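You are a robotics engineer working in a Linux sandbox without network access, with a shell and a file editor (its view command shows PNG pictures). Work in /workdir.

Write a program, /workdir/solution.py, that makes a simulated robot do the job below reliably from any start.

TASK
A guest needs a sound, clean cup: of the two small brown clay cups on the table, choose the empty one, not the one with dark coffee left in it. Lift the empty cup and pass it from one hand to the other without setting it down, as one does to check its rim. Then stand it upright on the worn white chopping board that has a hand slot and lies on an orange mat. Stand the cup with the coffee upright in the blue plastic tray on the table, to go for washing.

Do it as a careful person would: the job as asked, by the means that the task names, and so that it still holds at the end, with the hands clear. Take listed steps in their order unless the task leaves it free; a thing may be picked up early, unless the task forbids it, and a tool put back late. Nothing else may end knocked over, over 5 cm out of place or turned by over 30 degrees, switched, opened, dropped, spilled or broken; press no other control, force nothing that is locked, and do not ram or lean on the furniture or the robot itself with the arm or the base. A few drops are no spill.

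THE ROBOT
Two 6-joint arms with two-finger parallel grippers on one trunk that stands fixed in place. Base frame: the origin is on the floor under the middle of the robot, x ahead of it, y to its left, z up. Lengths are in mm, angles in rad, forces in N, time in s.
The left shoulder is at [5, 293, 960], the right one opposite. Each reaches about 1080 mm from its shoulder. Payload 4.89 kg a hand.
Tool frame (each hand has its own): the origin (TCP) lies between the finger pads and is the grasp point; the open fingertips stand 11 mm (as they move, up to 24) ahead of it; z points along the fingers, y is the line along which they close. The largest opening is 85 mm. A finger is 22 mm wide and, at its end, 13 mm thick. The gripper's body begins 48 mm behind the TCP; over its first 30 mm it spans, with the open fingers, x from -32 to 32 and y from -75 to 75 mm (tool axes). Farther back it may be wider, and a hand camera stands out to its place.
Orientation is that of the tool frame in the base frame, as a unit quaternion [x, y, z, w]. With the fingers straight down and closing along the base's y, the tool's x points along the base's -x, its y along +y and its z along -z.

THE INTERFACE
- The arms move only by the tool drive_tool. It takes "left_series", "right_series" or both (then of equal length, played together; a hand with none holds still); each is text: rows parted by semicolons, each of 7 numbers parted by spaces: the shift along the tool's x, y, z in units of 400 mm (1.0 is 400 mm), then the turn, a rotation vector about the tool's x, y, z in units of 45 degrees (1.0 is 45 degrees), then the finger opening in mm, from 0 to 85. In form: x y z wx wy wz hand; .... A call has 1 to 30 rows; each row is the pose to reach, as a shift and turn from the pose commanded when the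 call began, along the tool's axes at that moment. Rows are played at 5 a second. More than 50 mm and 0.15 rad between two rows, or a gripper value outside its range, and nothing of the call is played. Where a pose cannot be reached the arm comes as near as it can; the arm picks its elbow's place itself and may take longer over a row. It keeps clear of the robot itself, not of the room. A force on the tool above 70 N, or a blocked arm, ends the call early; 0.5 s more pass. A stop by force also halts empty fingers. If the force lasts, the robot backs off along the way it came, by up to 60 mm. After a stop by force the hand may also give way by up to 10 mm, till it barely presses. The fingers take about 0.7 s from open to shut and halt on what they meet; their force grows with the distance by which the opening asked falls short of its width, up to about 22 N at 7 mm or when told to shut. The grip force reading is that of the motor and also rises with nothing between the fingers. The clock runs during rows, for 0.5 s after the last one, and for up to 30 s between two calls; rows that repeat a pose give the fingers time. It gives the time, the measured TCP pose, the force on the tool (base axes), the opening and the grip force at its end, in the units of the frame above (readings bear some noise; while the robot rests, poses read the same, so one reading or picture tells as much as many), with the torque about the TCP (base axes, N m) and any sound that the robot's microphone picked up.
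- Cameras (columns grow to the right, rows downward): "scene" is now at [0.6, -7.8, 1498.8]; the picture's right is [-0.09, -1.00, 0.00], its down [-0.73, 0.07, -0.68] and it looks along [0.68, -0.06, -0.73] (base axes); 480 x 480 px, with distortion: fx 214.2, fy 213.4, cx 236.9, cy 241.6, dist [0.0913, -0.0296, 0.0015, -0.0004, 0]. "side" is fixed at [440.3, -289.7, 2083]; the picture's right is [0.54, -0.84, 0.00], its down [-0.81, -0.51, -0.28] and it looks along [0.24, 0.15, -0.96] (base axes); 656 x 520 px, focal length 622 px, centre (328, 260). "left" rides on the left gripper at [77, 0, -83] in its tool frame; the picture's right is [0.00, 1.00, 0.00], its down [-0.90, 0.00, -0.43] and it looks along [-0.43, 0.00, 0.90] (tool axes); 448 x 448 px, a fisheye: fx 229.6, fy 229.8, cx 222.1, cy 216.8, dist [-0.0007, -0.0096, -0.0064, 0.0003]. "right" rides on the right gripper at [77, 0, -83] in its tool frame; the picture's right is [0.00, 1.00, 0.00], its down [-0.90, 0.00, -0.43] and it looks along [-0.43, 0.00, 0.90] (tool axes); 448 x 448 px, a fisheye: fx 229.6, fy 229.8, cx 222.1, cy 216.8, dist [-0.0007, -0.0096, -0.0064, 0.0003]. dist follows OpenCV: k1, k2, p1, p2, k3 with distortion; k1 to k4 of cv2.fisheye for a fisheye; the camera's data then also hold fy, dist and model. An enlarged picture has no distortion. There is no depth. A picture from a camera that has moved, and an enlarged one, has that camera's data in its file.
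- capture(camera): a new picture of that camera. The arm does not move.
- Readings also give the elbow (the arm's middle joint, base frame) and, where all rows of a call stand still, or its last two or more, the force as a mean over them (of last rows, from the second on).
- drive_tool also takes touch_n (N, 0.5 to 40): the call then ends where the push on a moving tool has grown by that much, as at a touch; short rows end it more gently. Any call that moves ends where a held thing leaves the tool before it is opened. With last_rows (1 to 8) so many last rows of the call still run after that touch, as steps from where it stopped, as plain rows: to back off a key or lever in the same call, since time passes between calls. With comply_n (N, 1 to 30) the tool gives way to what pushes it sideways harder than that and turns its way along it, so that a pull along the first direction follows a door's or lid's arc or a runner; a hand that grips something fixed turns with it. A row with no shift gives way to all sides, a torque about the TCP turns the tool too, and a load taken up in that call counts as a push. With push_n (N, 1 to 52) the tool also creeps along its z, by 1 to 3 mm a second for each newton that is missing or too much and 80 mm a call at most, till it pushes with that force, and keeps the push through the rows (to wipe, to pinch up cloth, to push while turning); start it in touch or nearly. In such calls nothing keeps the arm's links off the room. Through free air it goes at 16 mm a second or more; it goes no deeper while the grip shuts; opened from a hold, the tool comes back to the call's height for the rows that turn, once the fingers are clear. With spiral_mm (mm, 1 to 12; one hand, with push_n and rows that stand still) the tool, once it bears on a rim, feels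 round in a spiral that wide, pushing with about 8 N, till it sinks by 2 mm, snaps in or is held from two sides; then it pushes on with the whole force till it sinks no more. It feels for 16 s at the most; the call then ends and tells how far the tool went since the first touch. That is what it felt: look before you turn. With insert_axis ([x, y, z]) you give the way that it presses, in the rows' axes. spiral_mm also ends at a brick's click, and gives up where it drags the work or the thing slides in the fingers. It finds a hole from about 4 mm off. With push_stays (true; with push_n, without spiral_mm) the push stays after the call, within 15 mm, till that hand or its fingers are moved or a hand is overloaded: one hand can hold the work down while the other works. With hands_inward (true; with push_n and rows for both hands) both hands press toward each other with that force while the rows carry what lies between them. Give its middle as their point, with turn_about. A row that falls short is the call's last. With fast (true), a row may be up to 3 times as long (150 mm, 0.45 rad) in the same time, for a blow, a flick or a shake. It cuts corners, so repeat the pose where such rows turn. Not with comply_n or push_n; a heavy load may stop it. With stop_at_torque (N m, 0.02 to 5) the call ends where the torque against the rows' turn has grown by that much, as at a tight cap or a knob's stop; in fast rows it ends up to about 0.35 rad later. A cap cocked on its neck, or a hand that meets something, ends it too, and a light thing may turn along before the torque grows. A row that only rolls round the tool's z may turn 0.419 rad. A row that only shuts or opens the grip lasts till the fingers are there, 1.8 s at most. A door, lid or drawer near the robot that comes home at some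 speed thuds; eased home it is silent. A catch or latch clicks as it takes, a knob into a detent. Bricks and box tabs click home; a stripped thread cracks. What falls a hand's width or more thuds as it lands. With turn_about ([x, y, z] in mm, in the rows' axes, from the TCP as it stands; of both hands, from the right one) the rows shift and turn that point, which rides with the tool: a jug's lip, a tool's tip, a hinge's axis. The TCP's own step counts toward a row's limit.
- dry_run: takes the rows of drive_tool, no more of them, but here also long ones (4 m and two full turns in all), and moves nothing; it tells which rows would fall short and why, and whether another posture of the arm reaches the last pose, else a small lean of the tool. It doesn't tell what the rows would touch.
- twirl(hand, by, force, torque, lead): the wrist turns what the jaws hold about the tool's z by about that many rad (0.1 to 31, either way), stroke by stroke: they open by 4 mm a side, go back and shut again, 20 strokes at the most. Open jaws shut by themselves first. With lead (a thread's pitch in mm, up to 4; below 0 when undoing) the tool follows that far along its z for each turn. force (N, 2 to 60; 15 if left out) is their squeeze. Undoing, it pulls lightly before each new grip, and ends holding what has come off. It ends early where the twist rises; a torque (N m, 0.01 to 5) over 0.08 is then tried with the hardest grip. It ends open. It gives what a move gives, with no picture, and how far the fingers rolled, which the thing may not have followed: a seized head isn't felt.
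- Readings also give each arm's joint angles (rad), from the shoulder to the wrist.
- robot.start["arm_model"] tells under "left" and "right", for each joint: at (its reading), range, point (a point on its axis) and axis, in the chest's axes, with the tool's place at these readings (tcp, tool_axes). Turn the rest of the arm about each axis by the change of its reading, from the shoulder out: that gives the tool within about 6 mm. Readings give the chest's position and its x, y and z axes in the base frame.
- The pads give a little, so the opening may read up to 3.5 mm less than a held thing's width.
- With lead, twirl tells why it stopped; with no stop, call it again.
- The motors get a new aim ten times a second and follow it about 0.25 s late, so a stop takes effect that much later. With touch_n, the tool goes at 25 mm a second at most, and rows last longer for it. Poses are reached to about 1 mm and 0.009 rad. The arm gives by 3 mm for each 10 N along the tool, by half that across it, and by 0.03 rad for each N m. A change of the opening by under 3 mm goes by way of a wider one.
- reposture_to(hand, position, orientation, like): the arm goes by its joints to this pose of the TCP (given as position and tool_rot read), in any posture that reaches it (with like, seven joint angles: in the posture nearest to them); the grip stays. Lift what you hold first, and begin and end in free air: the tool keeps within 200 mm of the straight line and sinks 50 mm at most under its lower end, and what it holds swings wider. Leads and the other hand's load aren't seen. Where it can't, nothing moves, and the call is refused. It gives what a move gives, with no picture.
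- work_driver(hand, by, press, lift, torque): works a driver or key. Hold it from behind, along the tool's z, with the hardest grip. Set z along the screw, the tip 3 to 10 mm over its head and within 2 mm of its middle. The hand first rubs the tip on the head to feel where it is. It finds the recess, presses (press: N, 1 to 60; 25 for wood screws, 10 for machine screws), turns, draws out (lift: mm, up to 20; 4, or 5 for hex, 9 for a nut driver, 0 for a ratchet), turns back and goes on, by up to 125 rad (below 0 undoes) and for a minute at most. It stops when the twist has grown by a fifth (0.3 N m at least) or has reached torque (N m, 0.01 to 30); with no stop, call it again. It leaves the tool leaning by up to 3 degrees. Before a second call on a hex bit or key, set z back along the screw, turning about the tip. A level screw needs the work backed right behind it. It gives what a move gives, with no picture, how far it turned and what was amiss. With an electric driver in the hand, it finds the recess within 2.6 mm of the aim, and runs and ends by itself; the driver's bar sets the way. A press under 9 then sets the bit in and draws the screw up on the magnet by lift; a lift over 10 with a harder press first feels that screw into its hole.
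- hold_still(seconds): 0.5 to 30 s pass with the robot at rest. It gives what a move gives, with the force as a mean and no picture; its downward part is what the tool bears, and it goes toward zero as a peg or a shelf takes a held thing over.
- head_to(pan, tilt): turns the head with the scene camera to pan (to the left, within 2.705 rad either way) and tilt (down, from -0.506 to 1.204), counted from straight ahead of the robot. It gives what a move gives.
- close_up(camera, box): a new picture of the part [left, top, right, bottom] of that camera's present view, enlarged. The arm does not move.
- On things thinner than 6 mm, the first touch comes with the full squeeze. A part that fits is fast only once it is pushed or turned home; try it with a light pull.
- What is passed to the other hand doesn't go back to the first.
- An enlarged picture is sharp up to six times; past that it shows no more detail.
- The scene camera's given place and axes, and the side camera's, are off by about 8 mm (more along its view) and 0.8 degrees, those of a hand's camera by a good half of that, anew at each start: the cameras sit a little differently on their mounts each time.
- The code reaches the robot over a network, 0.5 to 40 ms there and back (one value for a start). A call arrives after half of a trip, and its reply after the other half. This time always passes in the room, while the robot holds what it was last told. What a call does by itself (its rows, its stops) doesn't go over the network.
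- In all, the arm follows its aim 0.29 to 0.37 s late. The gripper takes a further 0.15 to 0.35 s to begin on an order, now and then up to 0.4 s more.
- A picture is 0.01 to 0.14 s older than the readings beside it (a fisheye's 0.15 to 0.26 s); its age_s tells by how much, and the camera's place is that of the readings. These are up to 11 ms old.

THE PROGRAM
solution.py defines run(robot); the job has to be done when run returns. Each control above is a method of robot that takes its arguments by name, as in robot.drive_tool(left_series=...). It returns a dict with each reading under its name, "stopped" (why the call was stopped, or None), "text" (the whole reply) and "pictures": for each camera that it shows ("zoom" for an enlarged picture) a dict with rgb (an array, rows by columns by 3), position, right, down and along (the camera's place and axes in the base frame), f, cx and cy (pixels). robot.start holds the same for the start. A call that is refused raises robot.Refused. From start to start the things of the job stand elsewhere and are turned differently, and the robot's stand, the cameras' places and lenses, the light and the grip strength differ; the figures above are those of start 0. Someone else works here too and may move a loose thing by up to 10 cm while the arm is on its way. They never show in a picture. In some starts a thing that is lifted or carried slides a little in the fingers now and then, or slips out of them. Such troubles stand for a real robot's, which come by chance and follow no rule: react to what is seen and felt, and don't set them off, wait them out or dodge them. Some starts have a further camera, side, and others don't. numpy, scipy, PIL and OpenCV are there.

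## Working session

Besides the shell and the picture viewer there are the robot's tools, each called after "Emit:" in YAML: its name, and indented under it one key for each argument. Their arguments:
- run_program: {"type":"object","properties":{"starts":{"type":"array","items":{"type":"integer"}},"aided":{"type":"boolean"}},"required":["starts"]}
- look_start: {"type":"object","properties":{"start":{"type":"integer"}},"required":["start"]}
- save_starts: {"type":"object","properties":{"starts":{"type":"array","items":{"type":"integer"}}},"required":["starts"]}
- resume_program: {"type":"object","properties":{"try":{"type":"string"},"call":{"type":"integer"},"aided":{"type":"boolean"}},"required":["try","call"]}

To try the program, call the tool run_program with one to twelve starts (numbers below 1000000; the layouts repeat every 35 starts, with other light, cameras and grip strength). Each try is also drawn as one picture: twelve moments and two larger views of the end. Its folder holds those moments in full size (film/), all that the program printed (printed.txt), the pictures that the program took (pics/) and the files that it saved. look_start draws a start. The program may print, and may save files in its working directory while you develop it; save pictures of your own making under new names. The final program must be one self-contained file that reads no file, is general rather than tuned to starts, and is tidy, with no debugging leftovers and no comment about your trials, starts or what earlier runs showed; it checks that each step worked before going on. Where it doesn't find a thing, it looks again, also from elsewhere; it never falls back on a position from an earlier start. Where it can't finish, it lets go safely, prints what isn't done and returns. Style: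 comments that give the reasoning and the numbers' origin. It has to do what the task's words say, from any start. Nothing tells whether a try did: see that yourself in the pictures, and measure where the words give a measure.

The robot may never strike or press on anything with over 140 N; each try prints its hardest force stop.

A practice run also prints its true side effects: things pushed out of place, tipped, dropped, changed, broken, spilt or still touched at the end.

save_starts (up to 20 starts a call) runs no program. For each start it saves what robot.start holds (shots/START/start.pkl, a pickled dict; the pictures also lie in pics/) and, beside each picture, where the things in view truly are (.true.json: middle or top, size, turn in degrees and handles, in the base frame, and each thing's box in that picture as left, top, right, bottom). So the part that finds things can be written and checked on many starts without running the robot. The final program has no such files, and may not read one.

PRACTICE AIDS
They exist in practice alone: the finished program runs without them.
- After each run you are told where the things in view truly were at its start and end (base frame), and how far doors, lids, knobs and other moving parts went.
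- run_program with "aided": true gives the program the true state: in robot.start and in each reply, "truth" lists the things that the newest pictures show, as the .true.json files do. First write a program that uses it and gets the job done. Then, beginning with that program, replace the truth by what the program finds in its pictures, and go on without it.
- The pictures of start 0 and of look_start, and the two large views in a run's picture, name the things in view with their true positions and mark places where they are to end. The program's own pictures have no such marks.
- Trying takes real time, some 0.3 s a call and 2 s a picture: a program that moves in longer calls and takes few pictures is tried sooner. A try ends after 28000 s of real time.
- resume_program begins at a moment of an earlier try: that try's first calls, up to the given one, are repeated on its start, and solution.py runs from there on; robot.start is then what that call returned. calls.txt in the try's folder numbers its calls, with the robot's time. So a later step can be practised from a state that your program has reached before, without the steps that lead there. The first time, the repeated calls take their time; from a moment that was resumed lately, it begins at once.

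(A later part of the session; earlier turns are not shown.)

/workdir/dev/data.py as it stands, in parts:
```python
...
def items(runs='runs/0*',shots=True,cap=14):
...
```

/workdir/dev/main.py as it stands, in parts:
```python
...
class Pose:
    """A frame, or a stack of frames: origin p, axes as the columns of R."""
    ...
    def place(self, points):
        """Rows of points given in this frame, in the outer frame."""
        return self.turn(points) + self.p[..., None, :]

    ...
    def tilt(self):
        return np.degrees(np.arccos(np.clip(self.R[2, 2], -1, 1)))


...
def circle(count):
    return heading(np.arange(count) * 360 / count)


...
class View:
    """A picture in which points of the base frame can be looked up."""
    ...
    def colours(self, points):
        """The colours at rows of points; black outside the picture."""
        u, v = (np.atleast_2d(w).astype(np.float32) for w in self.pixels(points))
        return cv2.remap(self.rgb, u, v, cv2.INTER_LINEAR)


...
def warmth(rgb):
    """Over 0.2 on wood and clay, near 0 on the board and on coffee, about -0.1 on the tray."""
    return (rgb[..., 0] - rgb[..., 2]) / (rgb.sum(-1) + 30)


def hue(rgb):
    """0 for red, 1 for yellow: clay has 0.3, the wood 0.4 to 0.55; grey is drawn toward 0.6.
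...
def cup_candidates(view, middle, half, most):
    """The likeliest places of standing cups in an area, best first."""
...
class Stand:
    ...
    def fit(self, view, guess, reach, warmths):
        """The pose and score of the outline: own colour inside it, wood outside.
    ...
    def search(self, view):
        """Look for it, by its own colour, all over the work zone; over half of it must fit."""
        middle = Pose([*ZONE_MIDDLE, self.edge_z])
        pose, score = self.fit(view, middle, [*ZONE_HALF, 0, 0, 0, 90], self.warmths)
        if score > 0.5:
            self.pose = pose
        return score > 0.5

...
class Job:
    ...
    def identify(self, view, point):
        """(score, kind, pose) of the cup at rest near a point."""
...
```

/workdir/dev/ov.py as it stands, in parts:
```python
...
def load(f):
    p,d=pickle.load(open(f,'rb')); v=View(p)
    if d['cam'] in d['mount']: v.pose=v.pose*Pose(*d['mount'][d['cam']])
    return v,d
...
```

```bash
cd /workdir; ls runs/019_start3152 runs/019_start3152/pics | head -90; cat runs/019_start3152/printed.txt; cut -c1-200 runs/019_start3152/calls.txt | head -130
```

```text
runs/019_start3152:
calls.txt
film
film.png
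pics
printed.txt
solution.py

runs/019_start3152/pics:
000_left.json
000_left.png
000_right.json
000_right.png
000_scene.json
000_scene.png
000_side.json
000_side.png
002_left.json
002_left.png
003_right.json
003_right.png
006_left.json
006_left.png
008_left.json
008_left.png
012_scene.json
012_scene.png
013_zoom.json
013_zoom.png
014_zoom.json
014_zoom.png
015_right.json
015_right.png
016_left.json
016_left.png
020_right.json
020_right.png
022_right.json
022_right.png
029_right.json
029_right.png
031_right.json
031_right.png
034_right.json
034_right.png
035_left.json
035_left.png
037_right.json
037_right.png
038_left.json
038_left.png
043_left.json
043_left.png
044_right.json
044_right.png
050_left.json
050_left.png
054_left.json
054_left.png
056_left.json
056_left.png
059_left.json
059_left.png
062_left.json
062_left.png
068_left.json
068_left.png
109_scene.json
109_scene.png
110_zoom.json
110_zoom.png
111_zoom.json
111_zoom.png
112_right.json
112_right.png
113_left.json
113_left.png
117_right.json
117_right.png
119_right.json
119_right.png
125_right.json
125_right.png
126_right.json
126_right.png
128_right.json
128_right.png
131_right.json
131_right.png
135_right.json
Setback: the empty cup doesn't stand on the chopping board
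Setback: a pose was missed by 44 mm
Setback: a pose was missed by 67 mm
Setback: a pose was missed by 67 mm
Setback: a pose was missed by 66 mm
Setback: a pose was missed by 67 mm
Done.
1 3.5 s drive_tool
2 3.6 s capture
3 3.8 s capture
4 5.7 s drive_tool
5 5.7 s capture
6 7.9 s drive_tool
7 8.0 s capture
8 10.2 s drive_tool
9 11.3 s head_to
10 11.3 s capture
11 13.2 s close_up
12 13.5 s close_up
13 13.8 s capture
14 14.2 s capture
15 14.6 s dry_run
16 19.7 s drive_tool
17 19.7 s capture
18 21.7 s drive_tool
19 21.7 s capture
20 25.7 s drive_tool
21 27.2 s drive_tool
22 29.7 s drive_tool
23 32.2 s drive_tool
24 32.2 s capture
25 34.9 s drive_tool
26 35.0 s capture
27 39.7 s drive_tool
28 39.8 s capture
29 39.8 s capture
30 42.1 s drive_tool
31 42.1 s capture
32 42.2 s capture
33 47.0 s drive_tool
34 48.5 s drive_tool
35 50.9 s drive_tool
36 51.0 s capture
37 51.0 s capture
38 54.5 s drive_tool
39 57.0 s drive_tool
40 62.1 s drive_tool
41 62.1 s capture
42 64.8 s drive_tool
43 67.1 s drive_tool
44 67.2 s capture
45 71.1 s drive_tool
46 71.1 s capture
47 75.0 s drive_tool
48 75.0 s capture
49 77.7 s drive_tool
50 80.0 s drive_tool
51 80.0 s capture
52 85.2 s drive_tool
53 87.7 s drive_tool
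54 90.2 s drive_tool
55 90.2 s capture
56 92.1 s hold_still
57 94.0 s drive_tool
58 95.3 s drive_tool
59 96.4 s drive_tool
60 97.5 s drive_tool
61 98.3 s drive_tool
62 99.9 s hold_still
63 101.7 s drive_tool
64 102.8 s drive_tool
65 104.0 s drive_tool
66 105.1 s drive_tool
67 106.2 s drive_tool
68 107.7 s hold_still
69 109.6 s drive_tool
70 110.7 s drive_tool
71 111.7 s drive_tool
72 112.8 s drive_tool
73 113.9 s drive_tool
74 115.4 s hold_still
75 117.3 s drive_tool
76 118.4 s drive_tool
77 119.5 s drive_tool
78 120.5 s drive_tool
79 121.6 s drive_tool
80 123.1 s hold_still
81 125.0 s drive_tool
82 126.1 s drive_tool
83 127.2 s drive_tool
84 128.3 s drive_tool
85 129.3 s drive_tool
86 130.9 s hold_still
87 133.9 s drive_tool
88 135.0 s head_to
89 135.0 s capture
90 136.8 s close_up
91 137.1 s close_up
92 137.4 s capture
93 137.8 s capture
94 138.3 s dry_run
95 143.2 s drive_tool
96 143.2 s capture
97 145.2 s drive_tool
98 145.2 s capture
99 149.0 s drive_tool
100 150.5 s drive_tool
101 153.2 s drive_tool
102 154.7 s drive_tool
103 154.7 s capture
104 155.2 s capture
105 160.0 s drive_tool
106 160.0 s capture
107 163.1 s drive_tool
108 163.1 s capture
109 166.4 s drive_tool
110 168.7 s drive_tool
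111 171.2 s drive_tool
112 171.2 s capture
113 176.5 s drive_tool
114 177.5 s head_to
115 177.5 s capture
116 179.1 s close_up
117 179.3 s close_up
118 179.6 s capture
119 180.1 s capture
```

```bash
cd /workdir; cat dev/pp.py; P=runs/019_start3152/pics; python3 dev/pp.py 3 448 $P/050_left.png $P/054_left.png $P/056_left.png $P/059_left.png $P/062_left.png $P/068_left.png; for f in 050 054 056 059 062 068; do python3 -c "
import json;d=json.load(open('$P/${f}_left.json'));print($f if 0 else '',d['position'],d['along'])" 2>/dev/null || cat $P/${f}_left.json | tr -d ' \n' | cut -c1-250; echo; done
```

```text
import sys,cv2,json,numpy as np
cols,sz=int(sys.argv[1]),int(sys.argv[2]); ims=[]
for f in sys.argv[3:]:
    im=cv2.resize(cv2.imread(f),(sz,sz),interpolation=cv2.INTER_AREA); cv2.putText(im,f.split('/')[-1],(3,14),0,.5,(0,255,0),1); ims.append(im)
    try: print(f.split('/')[-1],json.load(open(f[:-3]+'json')).get('position'))
    except Exception as e: pass
while len(ims)%cols: ims.append(np.zeros((sz,sz,3),np.uint8))
cv2.imwrite('dev/m.png',np.vstack([np.hstack(ims[i:i+cols]) for i in range(0,len(ims),cols)]))
050_left.png [599.6, 144.2, 1098.1]
054_left.png [642.8, 200.8, 1091.8]
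056_left.png [681.1, 307.5, 1101.7]
059_left.png [719.1, 416.4, 1102.7]
062_left.png [718.9, 484.2, 1092.7]
068_left.png [754.7, 498.0, 1134.9]
{"position":[599.6,144.2,1098.1],"right":[0.0247,0.9487,-0.3151],"down":[0.9907,0.019,0.1346],"along":[0.1337,-0.3156,-0.9395],"f":229.6,"cx":222.1,"cy":216.8,"fy":229.8,"dist":[-0.0007,-0.0096,-0.0064,0.0003],"model":"fisheye","age_s":0.217}

{"position":[642.8,200.8,1091.8],"right":[-0.0185,0.9807,-0.1946],"down":[0.9996,0.0142,-0.0232],"along":[-0.02,-0.195,-0.9806],"f":229.6,"cx":222.1,"cy":216.8,"fy":229.8,"dist":[-0.0007,-0.0096,-0.0064,0.0003],"model":"fisheye","age_s":0.213}

{"position":[681.1,307.5,1101.7],"right":[-0.0185,0.9807,-0.1943],"down":[0.9996,0.0142,-0.0236],"along":[-0.0204,-0.1947,-0.9807],"f":229.6,"cx":222.1,"cy":216.8,"fy":229.8,"dist":[-0.0007,-0.0096,-0.0064,0.0003],"model":"fisheye","age_s":0.212}

{"position":[719.1,416.4,1102.7],"right":[-0.0181,0.9807,-0.1944],"down":[0.9996,0.0139,-0.0233],"along":[-0.0202,-0.1947,-0.9806],"f":229.6,"cx":222.1,"cy":216.8,"fy":229.8,"dist":[-0.0007,-0.0096,-0.0064,0.0003],"model":"fisheye","age_s":0.208}

{"position":[718.9,484.2,1092.7],"right":[0.0196,0.9811,-0.1926],"down":[0.9866,0.0122,0.1629],"along":[0.1622,-0.1932,-0.9677],"f":229.6,"cx":222.1,"cy":216.8,"fy":229.8,"dist":[-0.0007,-0.0096,-0.0064,0.0003],"model":"fisheye","age_s":0.221}

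{"position":[754.7,498.0,1134.9],"right":[0.0043,0.9812,-0.1929],"down":[0.9966,0.0115,0.0807],"along":[0.0814,-0.1926,-0.9779],"f":229.6,"cx":222.1,"cy":216.8,"fy":229.8,"dist":[-0.0007,-0.0096,-0.0064,0.0003],"model":"fisheye","age_s":0.207}
```

View /workdir/dev/m.png

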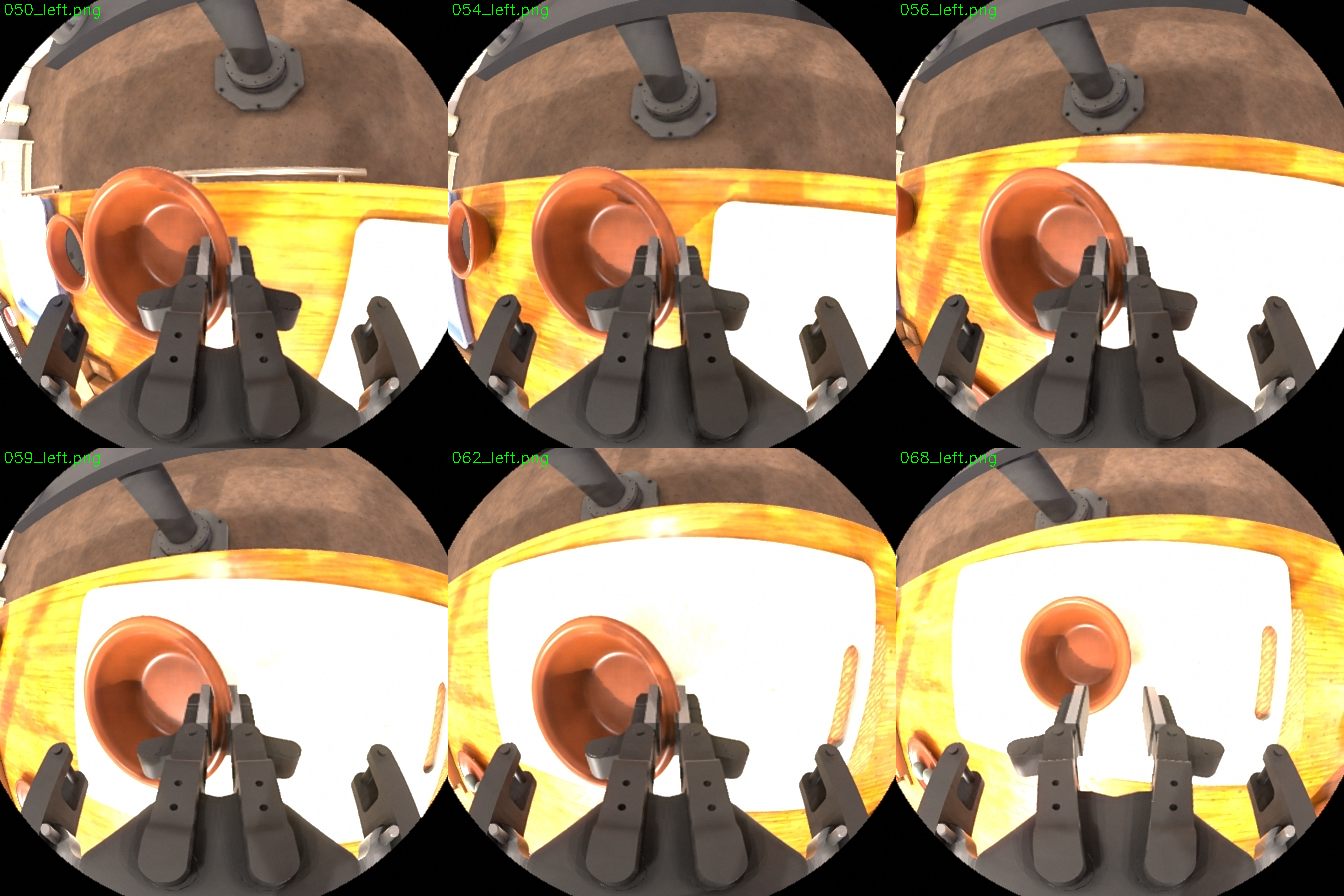

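View /workdir/runs/019_start3152/film.png

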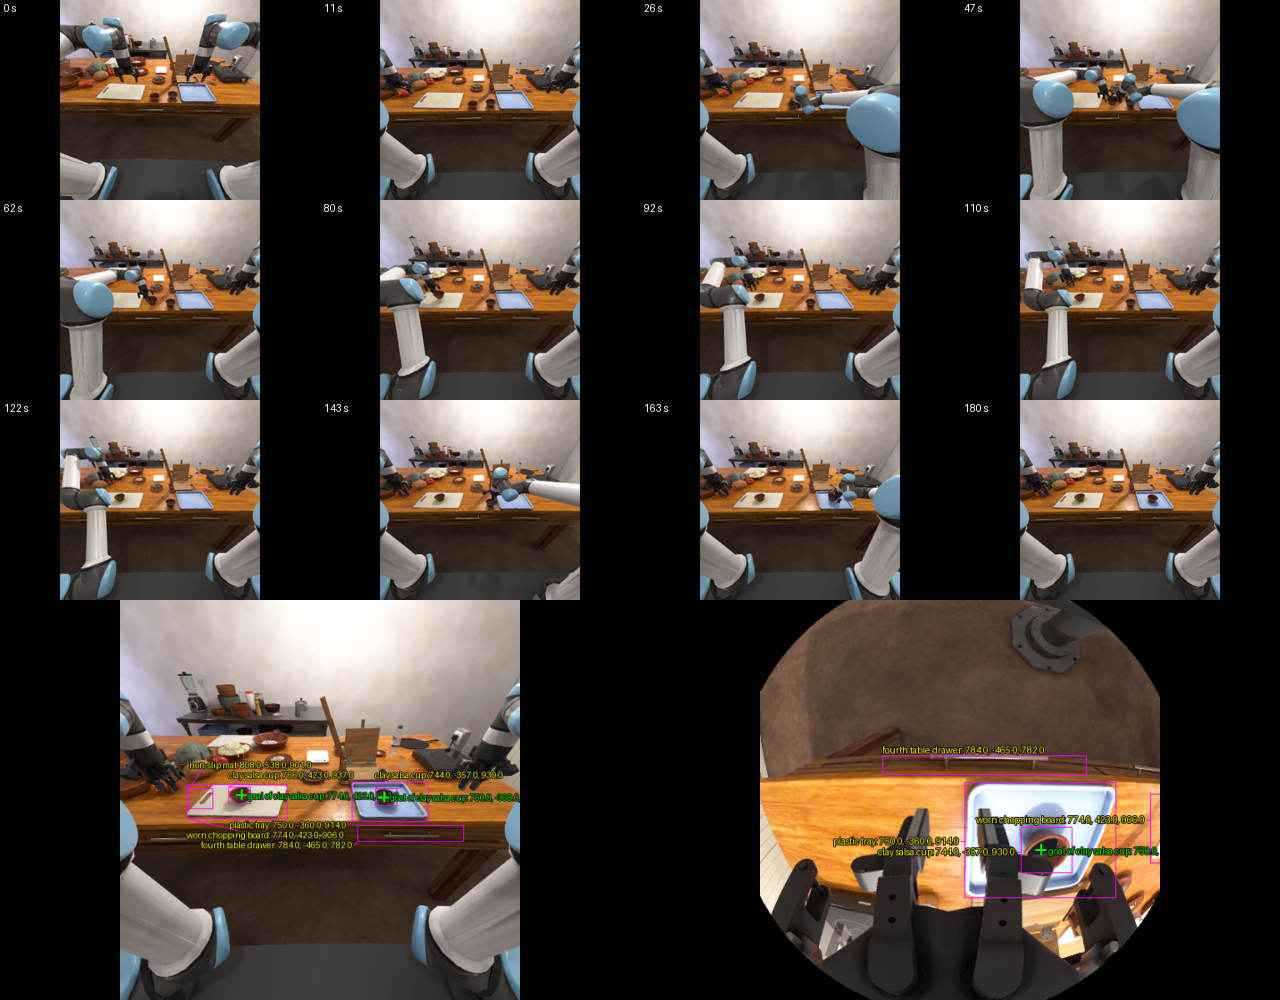

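```bash
cd /workdir; cat > dev/one.py <<'E'
import sys,json,cv2,numpy as np
sys.path.insert(0,'dev'); import main as M
def load(f):
    d=json.load(open(f[:-3]+'json')); d['rgb']=cv2.imread(f)[...,::-1]; return M.View(d)
if __name__=='__main__':
    v=load(sys.argv[1]); last=np.array([float(x) for x in sys.argv[2:5]])
    class R: start={}
    j=M.Job(R)
    if len(sys.argv)>5: j.board.pose=M.Pose([float(sys.argv[5]),float(sys.argv[6]),911])
    for p in M.cup_candidates(v,last,(125,125),3):
        s,k,c=j.identify(v,p); print(p,round(s,2),k,c.p.round(1),c.tilt())
    ring=v.colours(M.Pose(last).place(M.RING_R*M.circle(12)))[0]; print(ring.round(),M.hue(ring).round(2),M.warmth(ring).round(2))
E
python3 dev/one.py runs/019_start3152/pics/068_left.png 766 423 960 774 423
python3 - <<'E'
import json,glob
import numpy as np
B=[];T=[];C=[]
for f in sorted(glob.glob('/workdir/shots/*/pics/000_scene.true.json')):
    d=json.load(open(f)); d=d if isinstance(d,list) else d.get('things',d)
    for t in d:
        p=t.get('centre',t.get('top'))
        if 'chopping board' in t['name'] and 'worn' in t['name']: B.append(p)
        if 'plastic tray' in t['name']: T.append(p)
        if 'cup' in t['name'] and 'salsa' in t['name']: C.append(p)
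for n,a in (('B',B),('T',T),('C',C)):
    a=np.array(a); print(n,len(a),a.min(0),a.max(0),np.sort(a[:,0])[-6:])
E
```

```text
[773. 412. 952.] 0.32 empty cup [760.9 422.1 960. ] 0.0
[[221. 202. 188.]
 [254. 248. 221.]
 [240. 185. 143.]
 [255. 161. 105.]
 [255. 171. 107.]
 [255. 211. 144.]
 [253. 245. 207.]
 [254. 192. 125.]
 [255. 168. 103.]
 [252. 172. 107.]
 [252. 223. 182.]
 [255. 255. 238.]] [0.47 0.74 0.45 0.39 0.44 0.6  0.76 0.53 0.44 0.46 0.59 0.81] [0.05 0.04 0.16 0.27 0.26 0.17 0.06 0.21 0.27 0.26 0.1  0.02]
B 75 [674. 323. 906.] [774. 423. 911.] [774. 774. 774. 774. 774. 774.]
T 40 [ 617. -585.  914.] [ 750. -315.  914.] [716. 720. 750. 750. 750. 750.]
C 80 [ 542. -218.  926.] [863. 117. 926.] [802. 805. 807. 810. 811. 863.]
```

```bash
cd /workdir; python3 - <<'E'
import glob,re
# slides: a jump in the fitted depth between successive grip checks of the same hold
for d in sorted(glob.glob('runs/01[2-7]_*')):
    try: L=open(d+'/log.txt').read().split('\n')
    except: continue
    last={}
    for i,l in enumerate(L):
        if l.startswith('> take'): last.pop(l.split()[2],None)
        if l.startswith('> pick'): kind=l.split()[3]
        if l.startswith('  grip '):
            h=l.split()[1]; dep=int(re.search(r'depth (-?\d+)',l).group(1)); m=re.search(r'tilt ([\d.]+)/(\d+)',l)
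            t=int(m.group(2)) if m else -1
            prev=[x for x in L[:i] if x.startswith('    #')][-1]
            if (h in last and last[h]-dep>=4) or t>5: print(d[5:],kind,h,'depth',last.get(h),'->',dep,'tilt',m and m.group(1),t,'|',prev.strip()[:110])
            last[h]=dep
        if l.startswith('!! work') or l.startswith('!! deliver') or l.startswith('!! pick') or l.startswith('!! hand_over'): print(d[5:],'    ',l[:100])
E
```

```text
012_start12 empty right depth 30 -> 26 tilt 5.3 4 | #23 t36.2 l[ 593   34 1082] w32.5 g0 F[-0.3 -0.5 -0.2] [568, -37, 991]t4 [714, -124, 926]t0
012_start7 empty right depth None -> 2 tilt 11.9 11 | #22 t28.6 r[ 578    7 1010] w5.5 g28 F[ 0.5  0.1 -2.2] [603, 50, 957]t11 [797, -23, 926]t0
012_start7      !! pick the cup has slid too far in the right hand
013_start10 empty right depth 31 -> 26 tilt 3.5 2 | #24 t31.2 r[ 625  -26 1009] w8.4 g29 F[ 0.3 -0.1 -2.4] [630, 20, 992]t2 [798, -72, 926]t0
013_start13 coffee right depth 23 -> 17 tilt 4.7 1 | #68 t109.3 r[ 633 -254  967] w7.1 g32 F[-0.2 -0.6 -2.1] [667, 377, 937]t0 [682, -254, 942]t1
013_start9 empty right depth 29 -> 25 tilt 3.6 3 | #21 t30.5 r[ 674  -27 1009] w7.5 g24 F[ 0.3  0.  -3.3] [680, 19, 992]t3 [730, -150, 926]t0
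014_start20 empty right depth 29 -> 25 tilt 3.6 2 | #21 t30.0 r[ 675  -85 1010] w8.0 g27 F[-0.3 -0.1 -2. ] [680, -38, 992]t2 [863, -83, 926]t0
014_start20 coffee right depth 24 -> 19 tilt 4.2 1 | #70 t116.2 r[ 691 -196  966] w7.3 g28 F[ 0.5  0.9 -2.5] [769, 375, 937]t0 [740, -196, 942]t1
014_start22      !! pick a move was stopped (stopped in row 9 (right hand): the held thing left the tool; the command
014_start22 empty right depth 29 -> 25 tilt 3.8 3 | #42 t70.8 l[ 620  133 1084] w31.6 g0 F[ 0.5  0.1 -0.1] [595, 61, 993]t3 [709, -93, 926]t0
014_start22 empty left depth 30 -> 23 tilt 3.4 1 | #55 t94.0 r[ 538 -540 1149] w32.4 g0 F[-0.2  0.4 -0.5] [594, 63, 994]t1 [709, -93, 926]t0
014_start23 empty right depth 29 -> 23 tilt 4.8 3 | #24 t30.9 r[ 661   -6 1010] w7.6 g20 F[ 0.4 -0.3 -2.9] [666, 40, 993]t3 [754, -169, 926]t0
014_start23      !! deliver a move was stopped (stopped in row 9 (right hand): the held thing left the tool; the comm
015_start27      !! pick a move was stopped (stopped in row 9 (right hand): the held thing left the tool; the command
015_start27 empty left depth 30 -> 26 tilt 4.0 2 | #60 t96.7 r[ 542 -540 1150] w32.2 g0 F[-0.3  0.8 -0.7] [633, 39, 995]t2 [780, -150, 926]t0
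015_start28      !! pick the cup has slid too far in the right hand
015_start29 empty left depth 30 -> 23 tilt 7.1 2 | #43 t64.2 l[633 176 968] w8.1 g41 F[ 0.3 -1.   0.1] [631, 131, 953]t2 [707, -75, 926]t0
015_start30 empty left depth 29 -> 25 tilt 5.2 2 | #40 t65.2 l[668 237 979] w7.9 g26 F[ 0.1 -1.   0.2] [665, 191, 962]t2 [659, -167, 926]t0
015_start31 empty right depth 30 -> 26 tilt 3.5 3 | #26 t38.4 l[ 701   84 1060] w32.0 g0 F[-0.6  0.3 -0.4] [681, 21, 992]t3 [766, -158, 926]t0
015_start32 empty right depth 29 -> 25 tilt 4.0 3 | #21 t32.7 r[ 632   16 1009] w8.1 g38 F[-1.1  0.  -1. ] [638, 62, 991]t3 [696, -71, 926]t0
015_start33 empty right depth 29 -> 23 tilt 5.4 5 | #31 t40.8 l[ 642  132 1084] w31.8 g0 F[ 0.  -1.1  0.1] [620, 63, 991]t5 [805, -45, 926]t0
015_start33      !! deliver a move was stopped (stopped in row 10 (right hand): the held thing left the tool; the com
016_start36 coffee right depth 22 -> 17 tilt 3.9 3 | #65 t102.7 r[ 693 -118  965] w7.4 g25 F[-0.5 -0.6 -2.2] [676, 372, 937]t0 [742, -118, 939]t3
016_start41 empty right depth 29 -> 25 tilt 4.3 3 | #21 t31.1 r[ 541  -26 1010] w7.4 g24 F[-0.1  0.8 -1.8] [546, 21, 992]t3 [705, -129, 926]t0
016_start41 coffee right depth 24 -> 19 tilt 4.3 1 | #71 t115.7 r[ 598 -242  966] w7.3 g24 F[-0.1 -0.4 -2.7] [667, 370, 937]t0 [647, -242, 941]t1
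016_start43 coffee right depth 23 -> 16 tilt 4.7 1 | #68 t109.8 r[ 547 -315  966] w7.2 g41 F[ 0.2 -0.4 -3.3] [670, 331, 937]t0 [597, -315, 941]t1
016_start45 empty left depth 30 -> 26 tilt 4.3 4 | #41 t62.0 r[ 538 -539 1151] w32.1 g0 F[-0.7 -0.5  0.2] [673, 40, 992]t4 [798, -72, 926]t0
017_start23 empty left depth 29 -> 23 tilt 2.7 2 | #61 t80.7 r[ 540 -541 1151] w32.2 g0 F[ 0.7 -0.2  0.1] [621, -19, 992]t2 [754, -169, 926]t0
017_start25 empty left depth 31 -> 27 tilt 4.4 2 | #36 t59.8 r[ 542 -541 1151] w31.8 g0 F[ 0.  -0.4  0.9] [669, 0, 993]t2 [708, -181, 926]t0
017_start48 coffee right depth 22 -> 18 tilt 1.0 1 | #65 t105.7 r[ 646 -167  967] w7.2 g30 F[-0.2 -0.4 -2.1] [677, 371, 937]t0 [695, -168, 940]t1
```

```bash
cd /workdir; ls runs/019_start9462/pics | grep png | tr '\n' ' '; cat runs/019_start9462/printed.txt; P=runs/019_start9462/pics; python3 dev/pp.py 5 300 $(ls $P/*.png | sed -n 5,24p) >/dev/null; ls shots | wc -l; ls shots | tr '\n' ' '
```

```text
000_left.png 000_right.png 000_scene.png 000_side.png 002_left.png 003_right.png 007_scene.png 008_zoom.png 009_zoom.png 010_zoom.png 011_zoom.png 012_zoom.png 014_scene.png 015_zoom.png 016_zoom.png 017_zoom.png 018_zoom.png 019_zoom.png 021_scene.png 022_zoom.png 023_zoom.png 024_zoom.png 025_zoom.png 026_zoom.png 029_left.png 031_left.png 035_right.png 038_right.png 039_left.png 043_right.png 045_right.png 052_right.png 054_right.png 057_right.png 058_left.png 060_right.png 061_left.png 066_left.png 067_right.png 073_left.png 075_left.png 078_left.png 080_left.png 083_left.png 088_left.png 092_scene.png 093_zoom.png 094_zoom.png 095_zoom.png 096_zoom.png 097_zoom.png 099_scene.png 100_zoom.png 101_zoom.png 102_zoom.png 103_zoom.png 104_zoom.png 106_scene.png 107_zoom.png 108_zoom.png 109_zoom.png 110_zoom.png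 111_zoom.png 114_left.png 116_left.png 120_right.png 123_right.png 124_left.png 127_right.png 129_right.png 135_right.png 136_right.png 139_right.png 141_right.png 143_right.png 146_right.png 150_right.png 154_scene.png 155_zoom.png 156_zoom.png 157_zoom.png 158_zoom.png 159_zoom.png 161_scene.png 162_zoom.png 163_zoom.png 164_zoom.png 165_zoom.png 166_zoom.png 168_scene.png 169_zoom.png 170_zoom.png 171_zoom.png 172_zoom.png 173_zoom.png 175_left.png 178_left.png 181_right.png 184_right.png 185_left.png Done.
40
0 1 10 11 12 13 14 15 16 17 18 19 2 20 21 22 23 24 25 26 27 28 29 3 30 31 32 33 34 35 36 37 38 39 4 5 6 7 8 9 
```

View /workdir/dev/m.png

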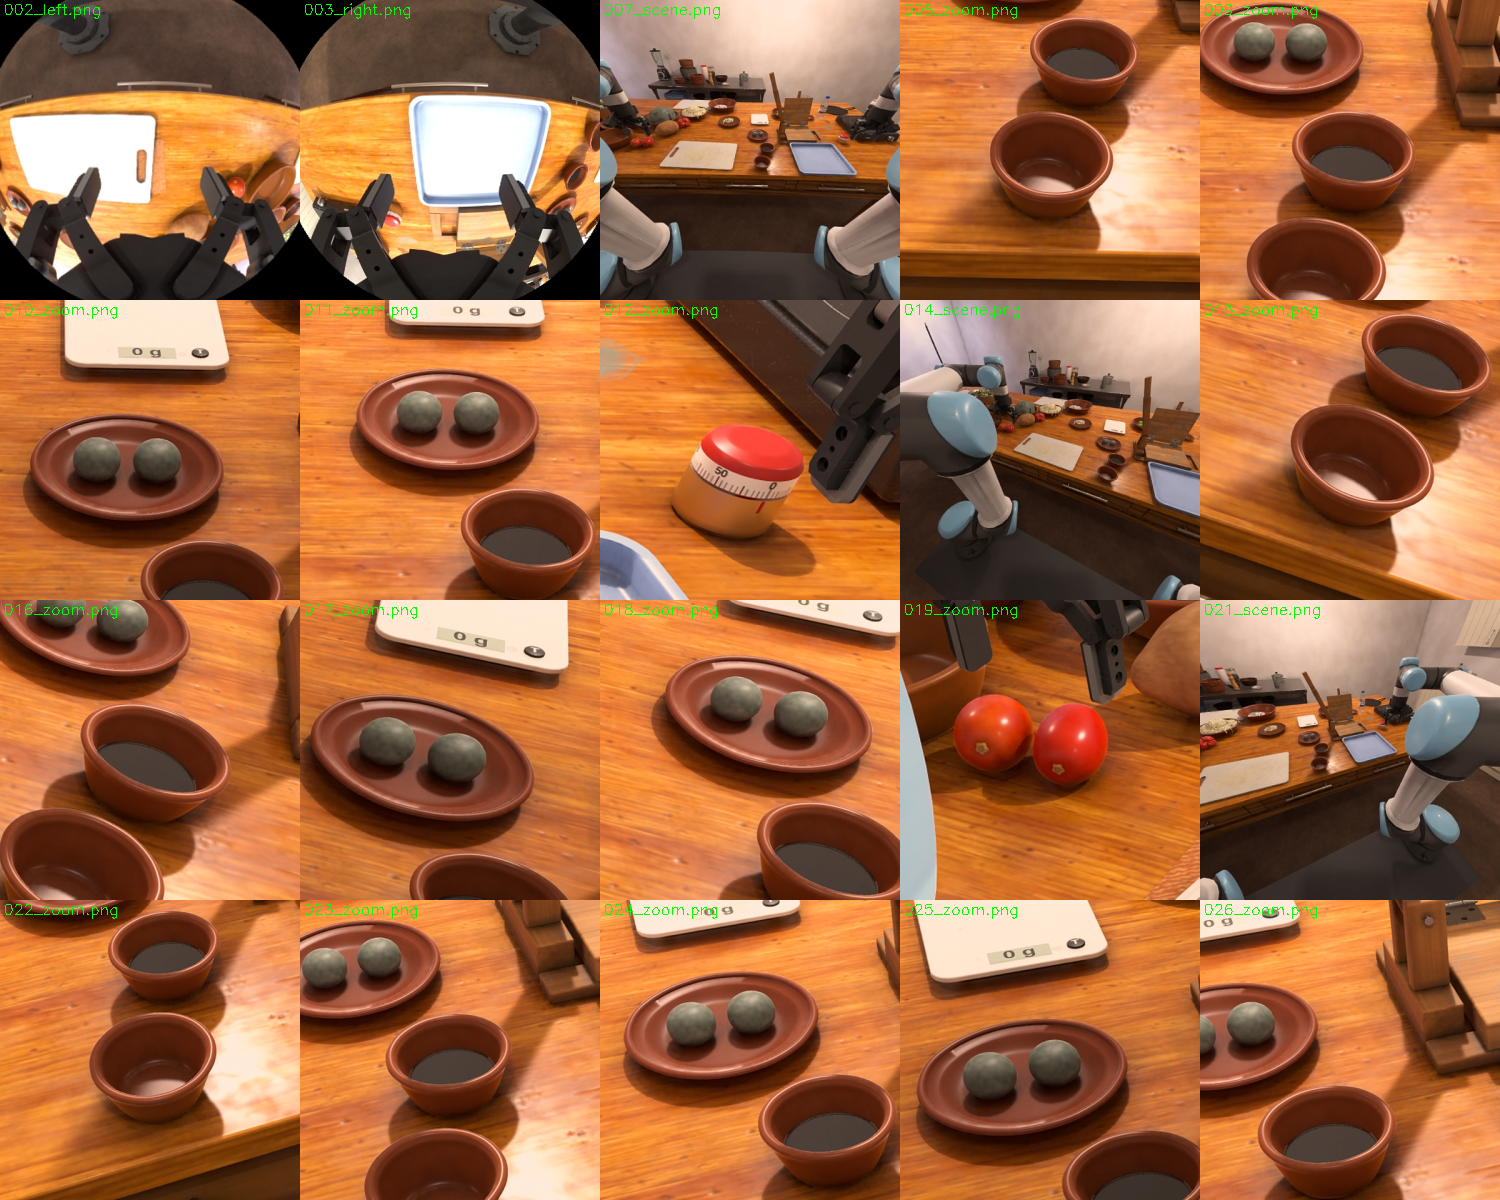

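```bash
cd /workdir; cat > /tmp/t.py <<'E'
import sys; sys.path.insert(0,'dev')
from one import *
class R: start={}
P='runs/019_start9462/pics/'
for f in ('007_scene','014_scene','021_scene','029_left','031_left','035_right','038_right'):
    v=load(P+f+'.png'); j=M.Job(R)
    for s in (j.board,j.tray):
        pose,score=s.fit(v,M.Pose([*M.ZONE_MIDDLE,s.edge_z]),[*M.ZONE_HALF,0,0,0,90],s.warmths)
        c=v.colours(pose.place(M.circle(8)*60))[0].mean(0)
        print(f,s.name,pose.p.round(),round(score,2),c.round(),M.warmth(c).round(3))
v=load(P+'007_scene.png')
for n,(x,y) in dict(board=(160,247),tray=(355,250),wood=(300,275),wood2=(90,265),wood3=(240,245)).items():
    c=v.rgb[y-2:y+3,x-4:x+5].reshape(-1,3).mean(0); print(n,c.round(),M.warmth(c).round(3),M.hue(c).round(2))
for z,p in (('008',0),('009',1)):
    v=load(P+'007_scene.png'); c=M.cup_candidates(v,M.ZONE_MIDDLE,M.ZONE_HALF,5); print(M.Job(R).identify(load(P+z+'_zoom.png'),c[p])[:2])
E
python3 /tmp/t.py; ls dev
```

```text
007_scene chopping board [691. 318. 911.] 0.93 [219. 183. 146.] 0.126
007_scene tray [ 641. -449.  929.] 0.31 [179. 177. 195.] -0.027
014_scene chopping board [680. 318. 911.] 0.94 [199. 166. 132.] 0.127
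014_scene tray [462. 777. 929.] 0.22 [ 85. 101. 107.] -0.067
021_scene chopping board [695. 315. 911.] 0.78 [208. 173. 138.] 0.127
021_scene tray [ 645. -458.  929.] 0.25 [171. 169. 187.] -0.027
029_left chopping board [671. 319. 911.] 0.97 [255. 255. 252.] 0.003
029_left tray [ 664. -416.  929.] 0.23 [118. 127. 127.] -0.024
031_left chopping board [669. 323. 911.] 0.94 [255. 255. 253.] 0.002
031_left tray [678. 274. 929.] 0.16 [255. 255. 254.] 0.0
035_right chopping board [677. 317. 911.] 0.76 [255. 254. 231.] 0.031
035_right tray [ 653. -470.  929.] 0.66 [218. 236. 252.] -0.046
038_right chopping board [ 744. -462.  911.] 0.38 [221. 228. 237.] -0.022
038_right tray [ 647. -457.  929.] 0.31 [254. 255. 254.] 0.0
board [219. 182. 140.] 0.139 0.54
tray [181. 178. 195.] -0.025 0.0
wood [204. 119.  59.] 0.35 0.43
wood2 [169.  89.  31.] 0.433 0.43
wood3 [187. 101.  49.] 0.378 0.39
(np.float32(0.68422484), 'empty cup')
(np.float32(0.6188894), 'coffee cup')
aided1.py
bench.py
cam.py
cm.py
cm2.py
data.py
debug.py
exp.py
handlook.py
hb.py
inject.py
kinds.pkl
kinds.py
lg.py
lib0.py
m.png
main.py
main_v1.py
mont.py
one.py
ov.py
pk.py
pp.py
scene0.png
scene1.png
scene2.png
scene3.png
summ.py
t1.py
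t10.py
t11.py
t2.py
t3.py
t4.py
t5.py
t6.py
t7.py
t8.py
t9.py
vision.py
```

Emit:
save_starts:
  starts: [3152,9462,100,101,102,103,104,105,106,107,108,109,110,111,112,113,114,115,116,117]

```text
shots/3152: start.pkl, pics/000_scene.true.json, pics/000_right.true.json, pics/000_left.true.json, pics/000_side.true.json
shots/9462: start.pkl, pics/000_scene.true.json, pics/000_right.true.json, pics/000_left.true.json, pics/000_side.true.json
shots/100: start.pkl, pics/000_scene.true.json, pics/000_right.true.json, pics/000_left.true.json, pics/000_side.true.json
shots/101: start.pkl, pics/000_scene.true.json, pics/000_right.true.json, pics/000_left.true.json, pics/000_side.true.json
shots/102: start.pkl, pics/000_scene.true.json, pics/000_right.true.json, pics/000_left.true.json, pics/000_side.true.json
shots/103: start.pkl, pics/000_scene.true.json, pics/000_right.true.json, pics/000_left.true.json, pics/000_side.true.json
shots/104: start.pkl, pics/000_scene.true.json, pics/000_right.true.json, pics/000_left.true.json, pics/000_side.true.json
shots/105: start.pkl, pics/000_scene.true.json, pics/000_right.true.json, pics/000_left.true.json, pics/000_side.true.json
shots/106: start.pkl, pics/000_scene.true.json, pics/000_right.true.json, pics/000_left.true.json, pics/000_side.true.json
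shots/107: start.pkl, pics/000_scene.true.json, pics/000_right.true.json, pics/000_left.true.json, pics/000_side.true.json
shots/108: start.pkl, pics/000_scene.true.json, pics/000_right.true.json, pics/000_left.true.json, pics/000_side.true.json
shots/109: start.pkl, pics/000_scene.true.json, pics/000_right.true.json, pics/000_left.true.json, pics/000_side.true.json
shots/110: start.pkl, pics/000_scene.true.json, pics/000_right.true.json, pics/000_left.true.json, pics/000_side.true.json
shots/111: start.pkl, pics/000_scene.true.json, pics/000_right.true.json, pics/000_left.true.json, pics/000_side.true.json
shots/112: start.pkl, pics/000_scene.true.json, pics/000_right.true.json, pics/000_left.true.json, pics/000_side.true.json
shots/113: start.pkl, pics/000_scene.true.json, pics/000_right.true.json, pics/000_left.true.json, pics/000_side.true.json
shots/114: start.pkl, pics/000_scene.true.json, pics/000_right.true.json, pics/000_left.true.json, pics/000_side.true.json
shots/115: start.pkl, pics/000_scene.true.json, pics/000_right.true.json, pics/000_left.true.json, pics/000_side.true.json
shots/116: start.pkl, pics/000_scene.true.json, pics/000_right.true.json, pics/000_left.true.json, pics/000_side.true.json
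shots/117: start.pkl, pics/000_scene.true.json, pics/000_right.true.json, pics/000_left.true.json, pics/000_side.true.json
```

Emit:
save_starts:
  starts: [118,119,120,121,122,123,124,125,126,127,128,129,130,131,132,133,134,135,136,137]

```text
shots/118: start.pkl, pics/000_scene.true.json, pics/000_right.true.json, pics/000_left.true.json, pics/000_side.true.json
shots/119: start.pkl, pics/000_scene.true.json, pics/000_right.true.json, pics/000_left.true.json, pics/000_side.true.json
shots/120: start.pkl, pics/000_scene.true.json, pics/000_right.true.json, pics/000_left.true.json, pics/000_side.true.json
shots/121: start.pkl, pics/000_scene.true.json, pics/000_right.true.json, pics/000_left.true.json, pics/000_side.true.json
shots/122: start.pkl, pics/000_scene.true.json, pics/000_right.true.json, pics/000_left.true.json, pics/000_side.true.json
shots/123: start.pkl, pics/000_scene.true.json, pics/000_right.true.json, pics/000_left.true.json, pics/000_side.true.json
shots/124: start.pkl, pics/000_scene.true.json, pics/000_right.true.json, pics/000_left.true.json, pics/000_side.true.json
shots/125: start.pkl, pics/000_scene.true.json, pics/000_right.true.json, pics/000_left.true.json, pics/000_side.true.json
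shots/126: start.pkl, pics/000_scene.true.json, pics/000_right.true.json, pics/000_left.true.json, pics/000_side.true.json
shots/127: start.pkl, pics/000_scene.true.json, pics/000_right.true.json, pics/000_left.true.json, pics/000_side.true.json
shots/128: start.pkl, pics/000_scene.true.json, pics/000_right.true.json, pics/000_left.true.json, pics/000_side.true.json
shots/129: start.pkl, pics/000_scene.true.json, pics/000_right.true.json, pics/000_left.true.json, pics/000_side.true.json
shots/130: start.pkl, pics/000_scene.true.json, pics/000_right.true.json, pics/000_left.true.json, pics/000_side.true.json
shots/131: start.pkl, pics/000_scene.true.json, pics/000_right.true.json, pics/000_left.true.json, pics/000_side.true.json
shots/132: start.pkl, pics/000_scene.true.json, pics/000_right.true.json, pics/000_left.true.json, pics/000_side.true.json
shots/133: start.pkl, pics/000_scene.true.json, pics/000_right.true.json, pics/000_left.true.json, pics/000_side.true.json
shots/134: start.pkl, pics/000_scene.true.json, pics/000_right.true.json, pics/000_left.true.json, pics/000_side.true.json
shots/135: start.pkl, pics/000_scene.true.json, pics/000_right.true.json, pics/000_left.true.json, pics/000_side.true.json
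shots/136: start.pkl, pics/000_scene.true.json, pics/000_right.true.json, pics/000_left.true.json, pics/000_side.true.json
shots/137: start.pkl, pics/000_scene.true.json, pics/000_right.true.json, pics/000_left.true.json, pics/000_side.true.json
```

Emit:
save_starts:
  starts: [138,139,140,141,142,143,144,145,146,147,148,149,150,151,152,153,154,155,156,157]

```text
shots/138: start.pkl, pics/000_scene.true.json, pics/000_right.true.json, pics/000_left.true.json, pics/000_side.true.json
shots/139: start.pkl, pics/000_scene.true.json, pics/000_right.true.json, pics/000_left.true.json, pics/000_side.true.json
shots/140: start.pkl, pics/000_scene.true.json, pics/000_right.true.json, pics/000_left.true.json, pics/000_side.true.json
shots/141: start.pkl, pics/000_scene.true.json, pics/000_right.true.json, pics/000_left.true.json, pics/000_side.true.json
shots/142: start.pkl, pics/000_scene.true.json, pics/000_right.true.json, pics/000_left.true.json, pics/000_side.true.json
shots/143: start.pkl, pics/000_scene.true.json, pics/000_right.true.json, pics/000_left.true.json, pics/000_side.true.json
shots/144: start.pkl, pics/000_scene.true.json, pics/000_right.true.json, pics/000_left.true.json, pics/000_side.true.json
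shots/145: start.pkl, pics/000_scene.true.json, pics/000_right.true.json, pics/000_left.true.json, pics/000_side.true.json
shots/146: start.pkl, pics/000_scene.true.json, pics/000_right.true.json, pics/000_left.true.json, pics/000_side.true.json
shots/147: start.pkl, pics/000_scene.true.json, pics/000_right.true.json, pics/000_left.true.json, pics/000_side.true.json
shots/148: start.pkl, pics/000_scene.true.json, pics/000_right.true.json, pics/000_left.true.json, pics/000_side.true.json
shots/149: start.pkl, pics/000_scene.true.json, pics/000_right.true.json, pics/000_left.true.json, pics/000_side.true.json
shots/150: start.pkl, pics/000_scene.true.json, pics/000_right.true.json, pics/000_left.true.json, pics/000_side.true.json
shots/151: start.pkl, pics/000_scene.true.json, pics/000_right.true.json, pics/000_left.true.json, pics/000_side.true.json
shots/152: start.pkl, pics/000_scene.true.json, pics/000_right.true.json, pics/000_left.true.json, pics/000_side.true.json
shots/153: start.pkl, pics/000_scene.true.json, pics/000_right.true.json, pics/000_left.true.json, pics/000_side.true.json
shots/154: start.pkl, pics/000_scene.true.json, pics/000_right.true.json, pics/000_left.true.json, pics/000_side.true.json
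shots/155: start.pkl, pics/000_scene.true.json, pics/000_right.true.json, pics/000_left.true.json, pics/000_side.true.json
shots/156: start.pkl, pics/000_scene.true.json, pics/000_right.true.json, pics/000_left.true.json, pics/000_side.true.json
shots/157: start.pkl, pics/000_scene.true.json, pics/000_right.true.json, pics/000_left.true.json, pics/000_side.true.json
```

Emit:
save_starts:
  starts: [158,159,160,161,162,163,164,165,166,167,168,169,170,171,172,173,174,175,176,177]

```text
shots/158: start.pkl, pics/000_scene.true.json, pics/000_right.true.json, pics/000_left.true.json, pics/000_side.true.json
shots/159: start.pkl, pics/000_scene.true.json, pics/000_right.true.json, pics/000_left.true.json, pics/000_side.true.json
shots/160: start.pkl, pics/000_scene.true.json, pics/000_right.true.json, pics/000_left.true.json, pics/000_side.true.json
shots/161: start.pkl, pics/000_scene.true.json, pics/000_right.true.json, pics/000_left.true.json, pics/000_side.true.json
shots/162: start.pkl, pics/000_scene.true.json, pics/000_right.true.json, pics/000_left.true.json, pics/000_side.true.json
shots/163: start.pkl, pics/000_scene.true.json, pics/000_right.true.json, pics/000_left.true.json, pics/000_side.true.json
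shots/164: start.pkl, pics/000_scene.true.json, pics/000_right.true.json, pics/000_left.true.json, pics/000_side.true.json
shots/165: start.pkl, pics/000_scene.true.json, pics/000_right.true.json, pics/000_left.true.json, pics/000_side.true.json
shots/166: start.pkl, pics/000_scene.true.json, pics/000_right.true.json, pics/000_left.true.json, pics/000_side.true.json
shots/167: start.pkl, pics/000_scene.true.json, pics/000_right.true.json, pics/000_left.true.json, pics/000_side.true.json
shots/168: start.pkl, pics/000_scene.true.json, pics/000_right.true.json, pics/000_left.true.json, pics/000_side.true.json
shots/169: start.pkl, pics/000_scene.true.json, pics/000_right.true.json, pics/000_left.true.json, pics/000_side.true.json
shots/170: start.pkl, pics/000_scene.true.json, pics/000_right.true.json, pics/000_left.true.json, pics/000_side.true.json
shots/171: start.pkl, pics/000_scene.true.json, pics/000_right.true.json, pics/000_left.true.json, pics/000_side.true.json
shots/172: start.pkl, pics/000_scene.true.json, pics/000_right.true.json, pics/000_left.true.json, pics/000_side.true.json
shots/173: start.pkl, pics/000_scene.true.json, pics/000_right.true.json, pics/000_left.true.json, pics/000_side.true.json
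shots/174: start.pkl, pics/000_scene.true.json, pics/000_right.true.json, pics/000_left.true.json, pics/000_side.true.json
shots/175: start.pkl, pics/000_scene.true.json, pics/000_right.true.json, pics/000_left.true.json, pics/000_side.true.json
shots/176: start.pkl, pics/000_scene.true.json, pics/000_right.true.json, pics/000_left.true.json, pics/000_side.true.json
shots/177: start.pkl, pics/000_scene.true.json, pics/000_right.true.json, pics/000_left.true.json, pics/000_side.true.json
```

```bash
cd /workdir; python3 -c "
import json
d=json.load(open('shots/100/pics/000_scene.true.json'))
d=d if isinstance(d,list) else d['things']
for t in d:
    if any(k in t['name'] for k in ('cup','tray','chopping','mat')): print(t)
"; nproc
```

```text
{'name': 'clay salsa cup', 'centre': [604.0, -9.0, 926.0], 'size': [104.0, 101.0, 52.0], 'yaw': 130.0, 'tilt': 0, 'foot_top_z': [900.0, 952.0], 'box': [204, 231, 232, 255]}
{'name': 'worn chopping board', 'top': [724.0, 373.0, 911.0], 'size': [280.0, 200.0], 'yaw': -93.0}
{'name': 'clay salsa cup', 'centre': [659.0, -167.0, 926.0], 'size': [104.0, 101.0, 52.0], 'yaw': -47.0, 'tilt': 0, 'foot_top_z': [900.0, 952.0], 'box': [243, 220, 270, 242]}
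{'name': 'plastic tray', 'centre': [675.0, -487.0, 914.0], 'size': [310.0, 290.0, 29.0], 'yaw': 177.0, 'tilt': 0, 'foot_top_z': [900.0, 929.0], 'box': [288, 202, 386, 257]}
{'name': 'worn chopping board', 'centre': [724.0, 373.0, 906.0], 'size': [450.0, 270.0, 9.0], 'yaw': -93.0, 'tilt': 0, 'foot_top_z': [902.0, 911.0], 'box': [46, 213, 184, 262]}
{'name': 'non-slip mat', 'centre': [758.0, 488.0, 901.0], 'size': [290.0, 175.0, 2.0], 'yaw': -85.0, 'tilt': 0, 'foot_top_z': [900.0, 902.0], 'box': [47, 221, 79, 252]}
2
```

```bash
cd /workdir; cat > dev/casts.py <<'E'
import sys,glob,pickle,json; sys.path.insert(0,'dev')
from one import *
np.set_printoptions(precision=3,suppress=True,linewidth=200)
def truth(s):
    T={}
    for f in glob.glob(f'shots/{s}/pics/000_*.true.json'):
        d=json.load(open(f)); d=d if isinstance(d,list) else d['things']
        for t in d:
            if 'centre' in t: T[(t['name'],tuple(t['centre']))]=t
    T=list(T.values())
    cups=sorted([t for t in T if 'salsa cup' in t['name']],key=lambda t:-t['centre'][1])
    return cups,[t for t in T if t['name']=='worn chopping board'][0],[t for t in T if t['name']=='plastic tray'][0]
starts=sorted(int(d.split('/')[-1]) for d in glob.glob('shots/*'))
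if __name__=='__main__':
    out={}
    for s in starts:
        st=pickle.load(open(f'shots/{s}/start.pkl','rb')); cups,b,t=truth(s)
        for cam in ('scene','left','right'):
            v=M.View(st['pictures'][cam]); r={}
            g=np.mgrid[-80:81:10.,-80:81:10.].reshape(2,-1).T
            def med(P,keep=None):
                c=v.colours(P)[0]; c=c[c.max(-1)>90]
                if keep: c=c[keep(c)]
                return np.median(c,0) if len(c)>20 else np.full(3,np.nan)
            r['board']=med(np.c_[g+b['centre'][:2],np.full(len(g),911)],lambda c:M.warmth(c)<0.25)
            r['tray']=med(np.c_[g+t['centre'][:2],np.full(len(g),904)],lambda c:M.warmth(c)<0.15)
            G=np.mgrid[560:900:12.,-700:700:12.].reshape(2,-1).T
            r['wood']=med(np.c_[G,np.full(len(G),900)],lambda c:M.warmth(c)>0.22)
            if cam!='scene': r['body']=np.median(v.rgb[400:440,190:260].reshape(-1,3),0)
            else:
                cs=[v.colours(np.array(c['centre'])+[0,0,15]+M.circle(40)*40)[0] for c in cups]; c=np.vstack(cs); c=c[(M.warmth(c)>.15)]; r['clay']=np.median(c[np.argsort(M.hue(c))[:max(1,len(c)//2)]],0)
            out[s,cam]=r
    pickle.dump(out,open('dev/casts.pkl','wb'))
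    for cam in ('scene','left','right'):
        for k in ('board','tray','wood','clay','body'):
            a=np.array([out[s,cam][k] for s in starts if k in out[s,cam]]); 
            if not len(a): continue
            ss=np.array(starts)[~np.isnan(a[:,0])]; a=a[~np.isnan(a[:,0])]
            w,h=M.warmth(a),M.hue(a); q=[0,5,50,95,100]
            print(cam,k,len(a),'max',np.percentile(a.max(1),q).round(),'warm',np.percentile(w,q),'hue',np.percentile(h,q).round(2),'warmest',ss[np.argsort(-w)[:3]],'coolest',ss[np.argsort(w)[:3]],'bright',ss[np.argsort(-a.sum(1))[:3]],'dark',ss[np.argsort(a.sum(1))[:3]])
E
python3 dev/casts.py
```

```text
Traceback (most recent call last):
  File "/workdir/dev/casts.py", line 17, in <module>
    st=pickle.load(open(f'shots/{s}/start.pkl','rb')); cups,b,t=truth(s)
                                                                ~~~~~^^^
  File "/workdir/dev/casts.py", line 12, in truth
    return cups,[t for t in T if t['name']=='worn chopping board'][0],[t for t in T if t['name']=='plastic tray'][0]
                ~~~~~~~~~~~~~~~~~~~~~~~~~~~~~~~~~~~~~~~~~~~~~~~~~~^^^
IndexError: list index out of range
```

```bash
cd /workdir; python3 - <<'E'
import re
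s=open('dev/casts.py').read()
s=s.replace("for f in glob.glob(f'shots/{s}/pics/000_*.true.json'):","for f in glob.glob(f'shots/{s%35}/pics/000_*.true.json')+glob.glob(f'shots/{s}/pics/000_*.true.json'):")
s=s.replace("    T=list(T.values())","    T=list(T.values())\n    if not any(t['name']=='plastic tray' for t in T): T.append(dict(name='plastic tray',centre=[9e3,9e3,0],yaw=0))")
open('dev/casts.py','w').write(s)
E
python3 dev/casts.py
```

```text
Traceback (most recent call last):
  File "/workdir/dev/casts.py", line 18, in <module>
    st=pickle.load(open(f'shots/{s}/start.pkl','rb')); cups,b,t=truth(s)
                                                                ~~~~~^^^
  File "/workdir/dev/casts.py", line 13, in truth
    return cups,[t for t in T if t['name']=='worn chopping board'][0],[t for t in T if t['name']=='plastic tray'][0]
                ~~~~~~~~~~~~~~~~~~~~~~~~~~~~~~~~~~~~~~~~~~~~~~~~~~^^^
IndexError: list index out of range
```

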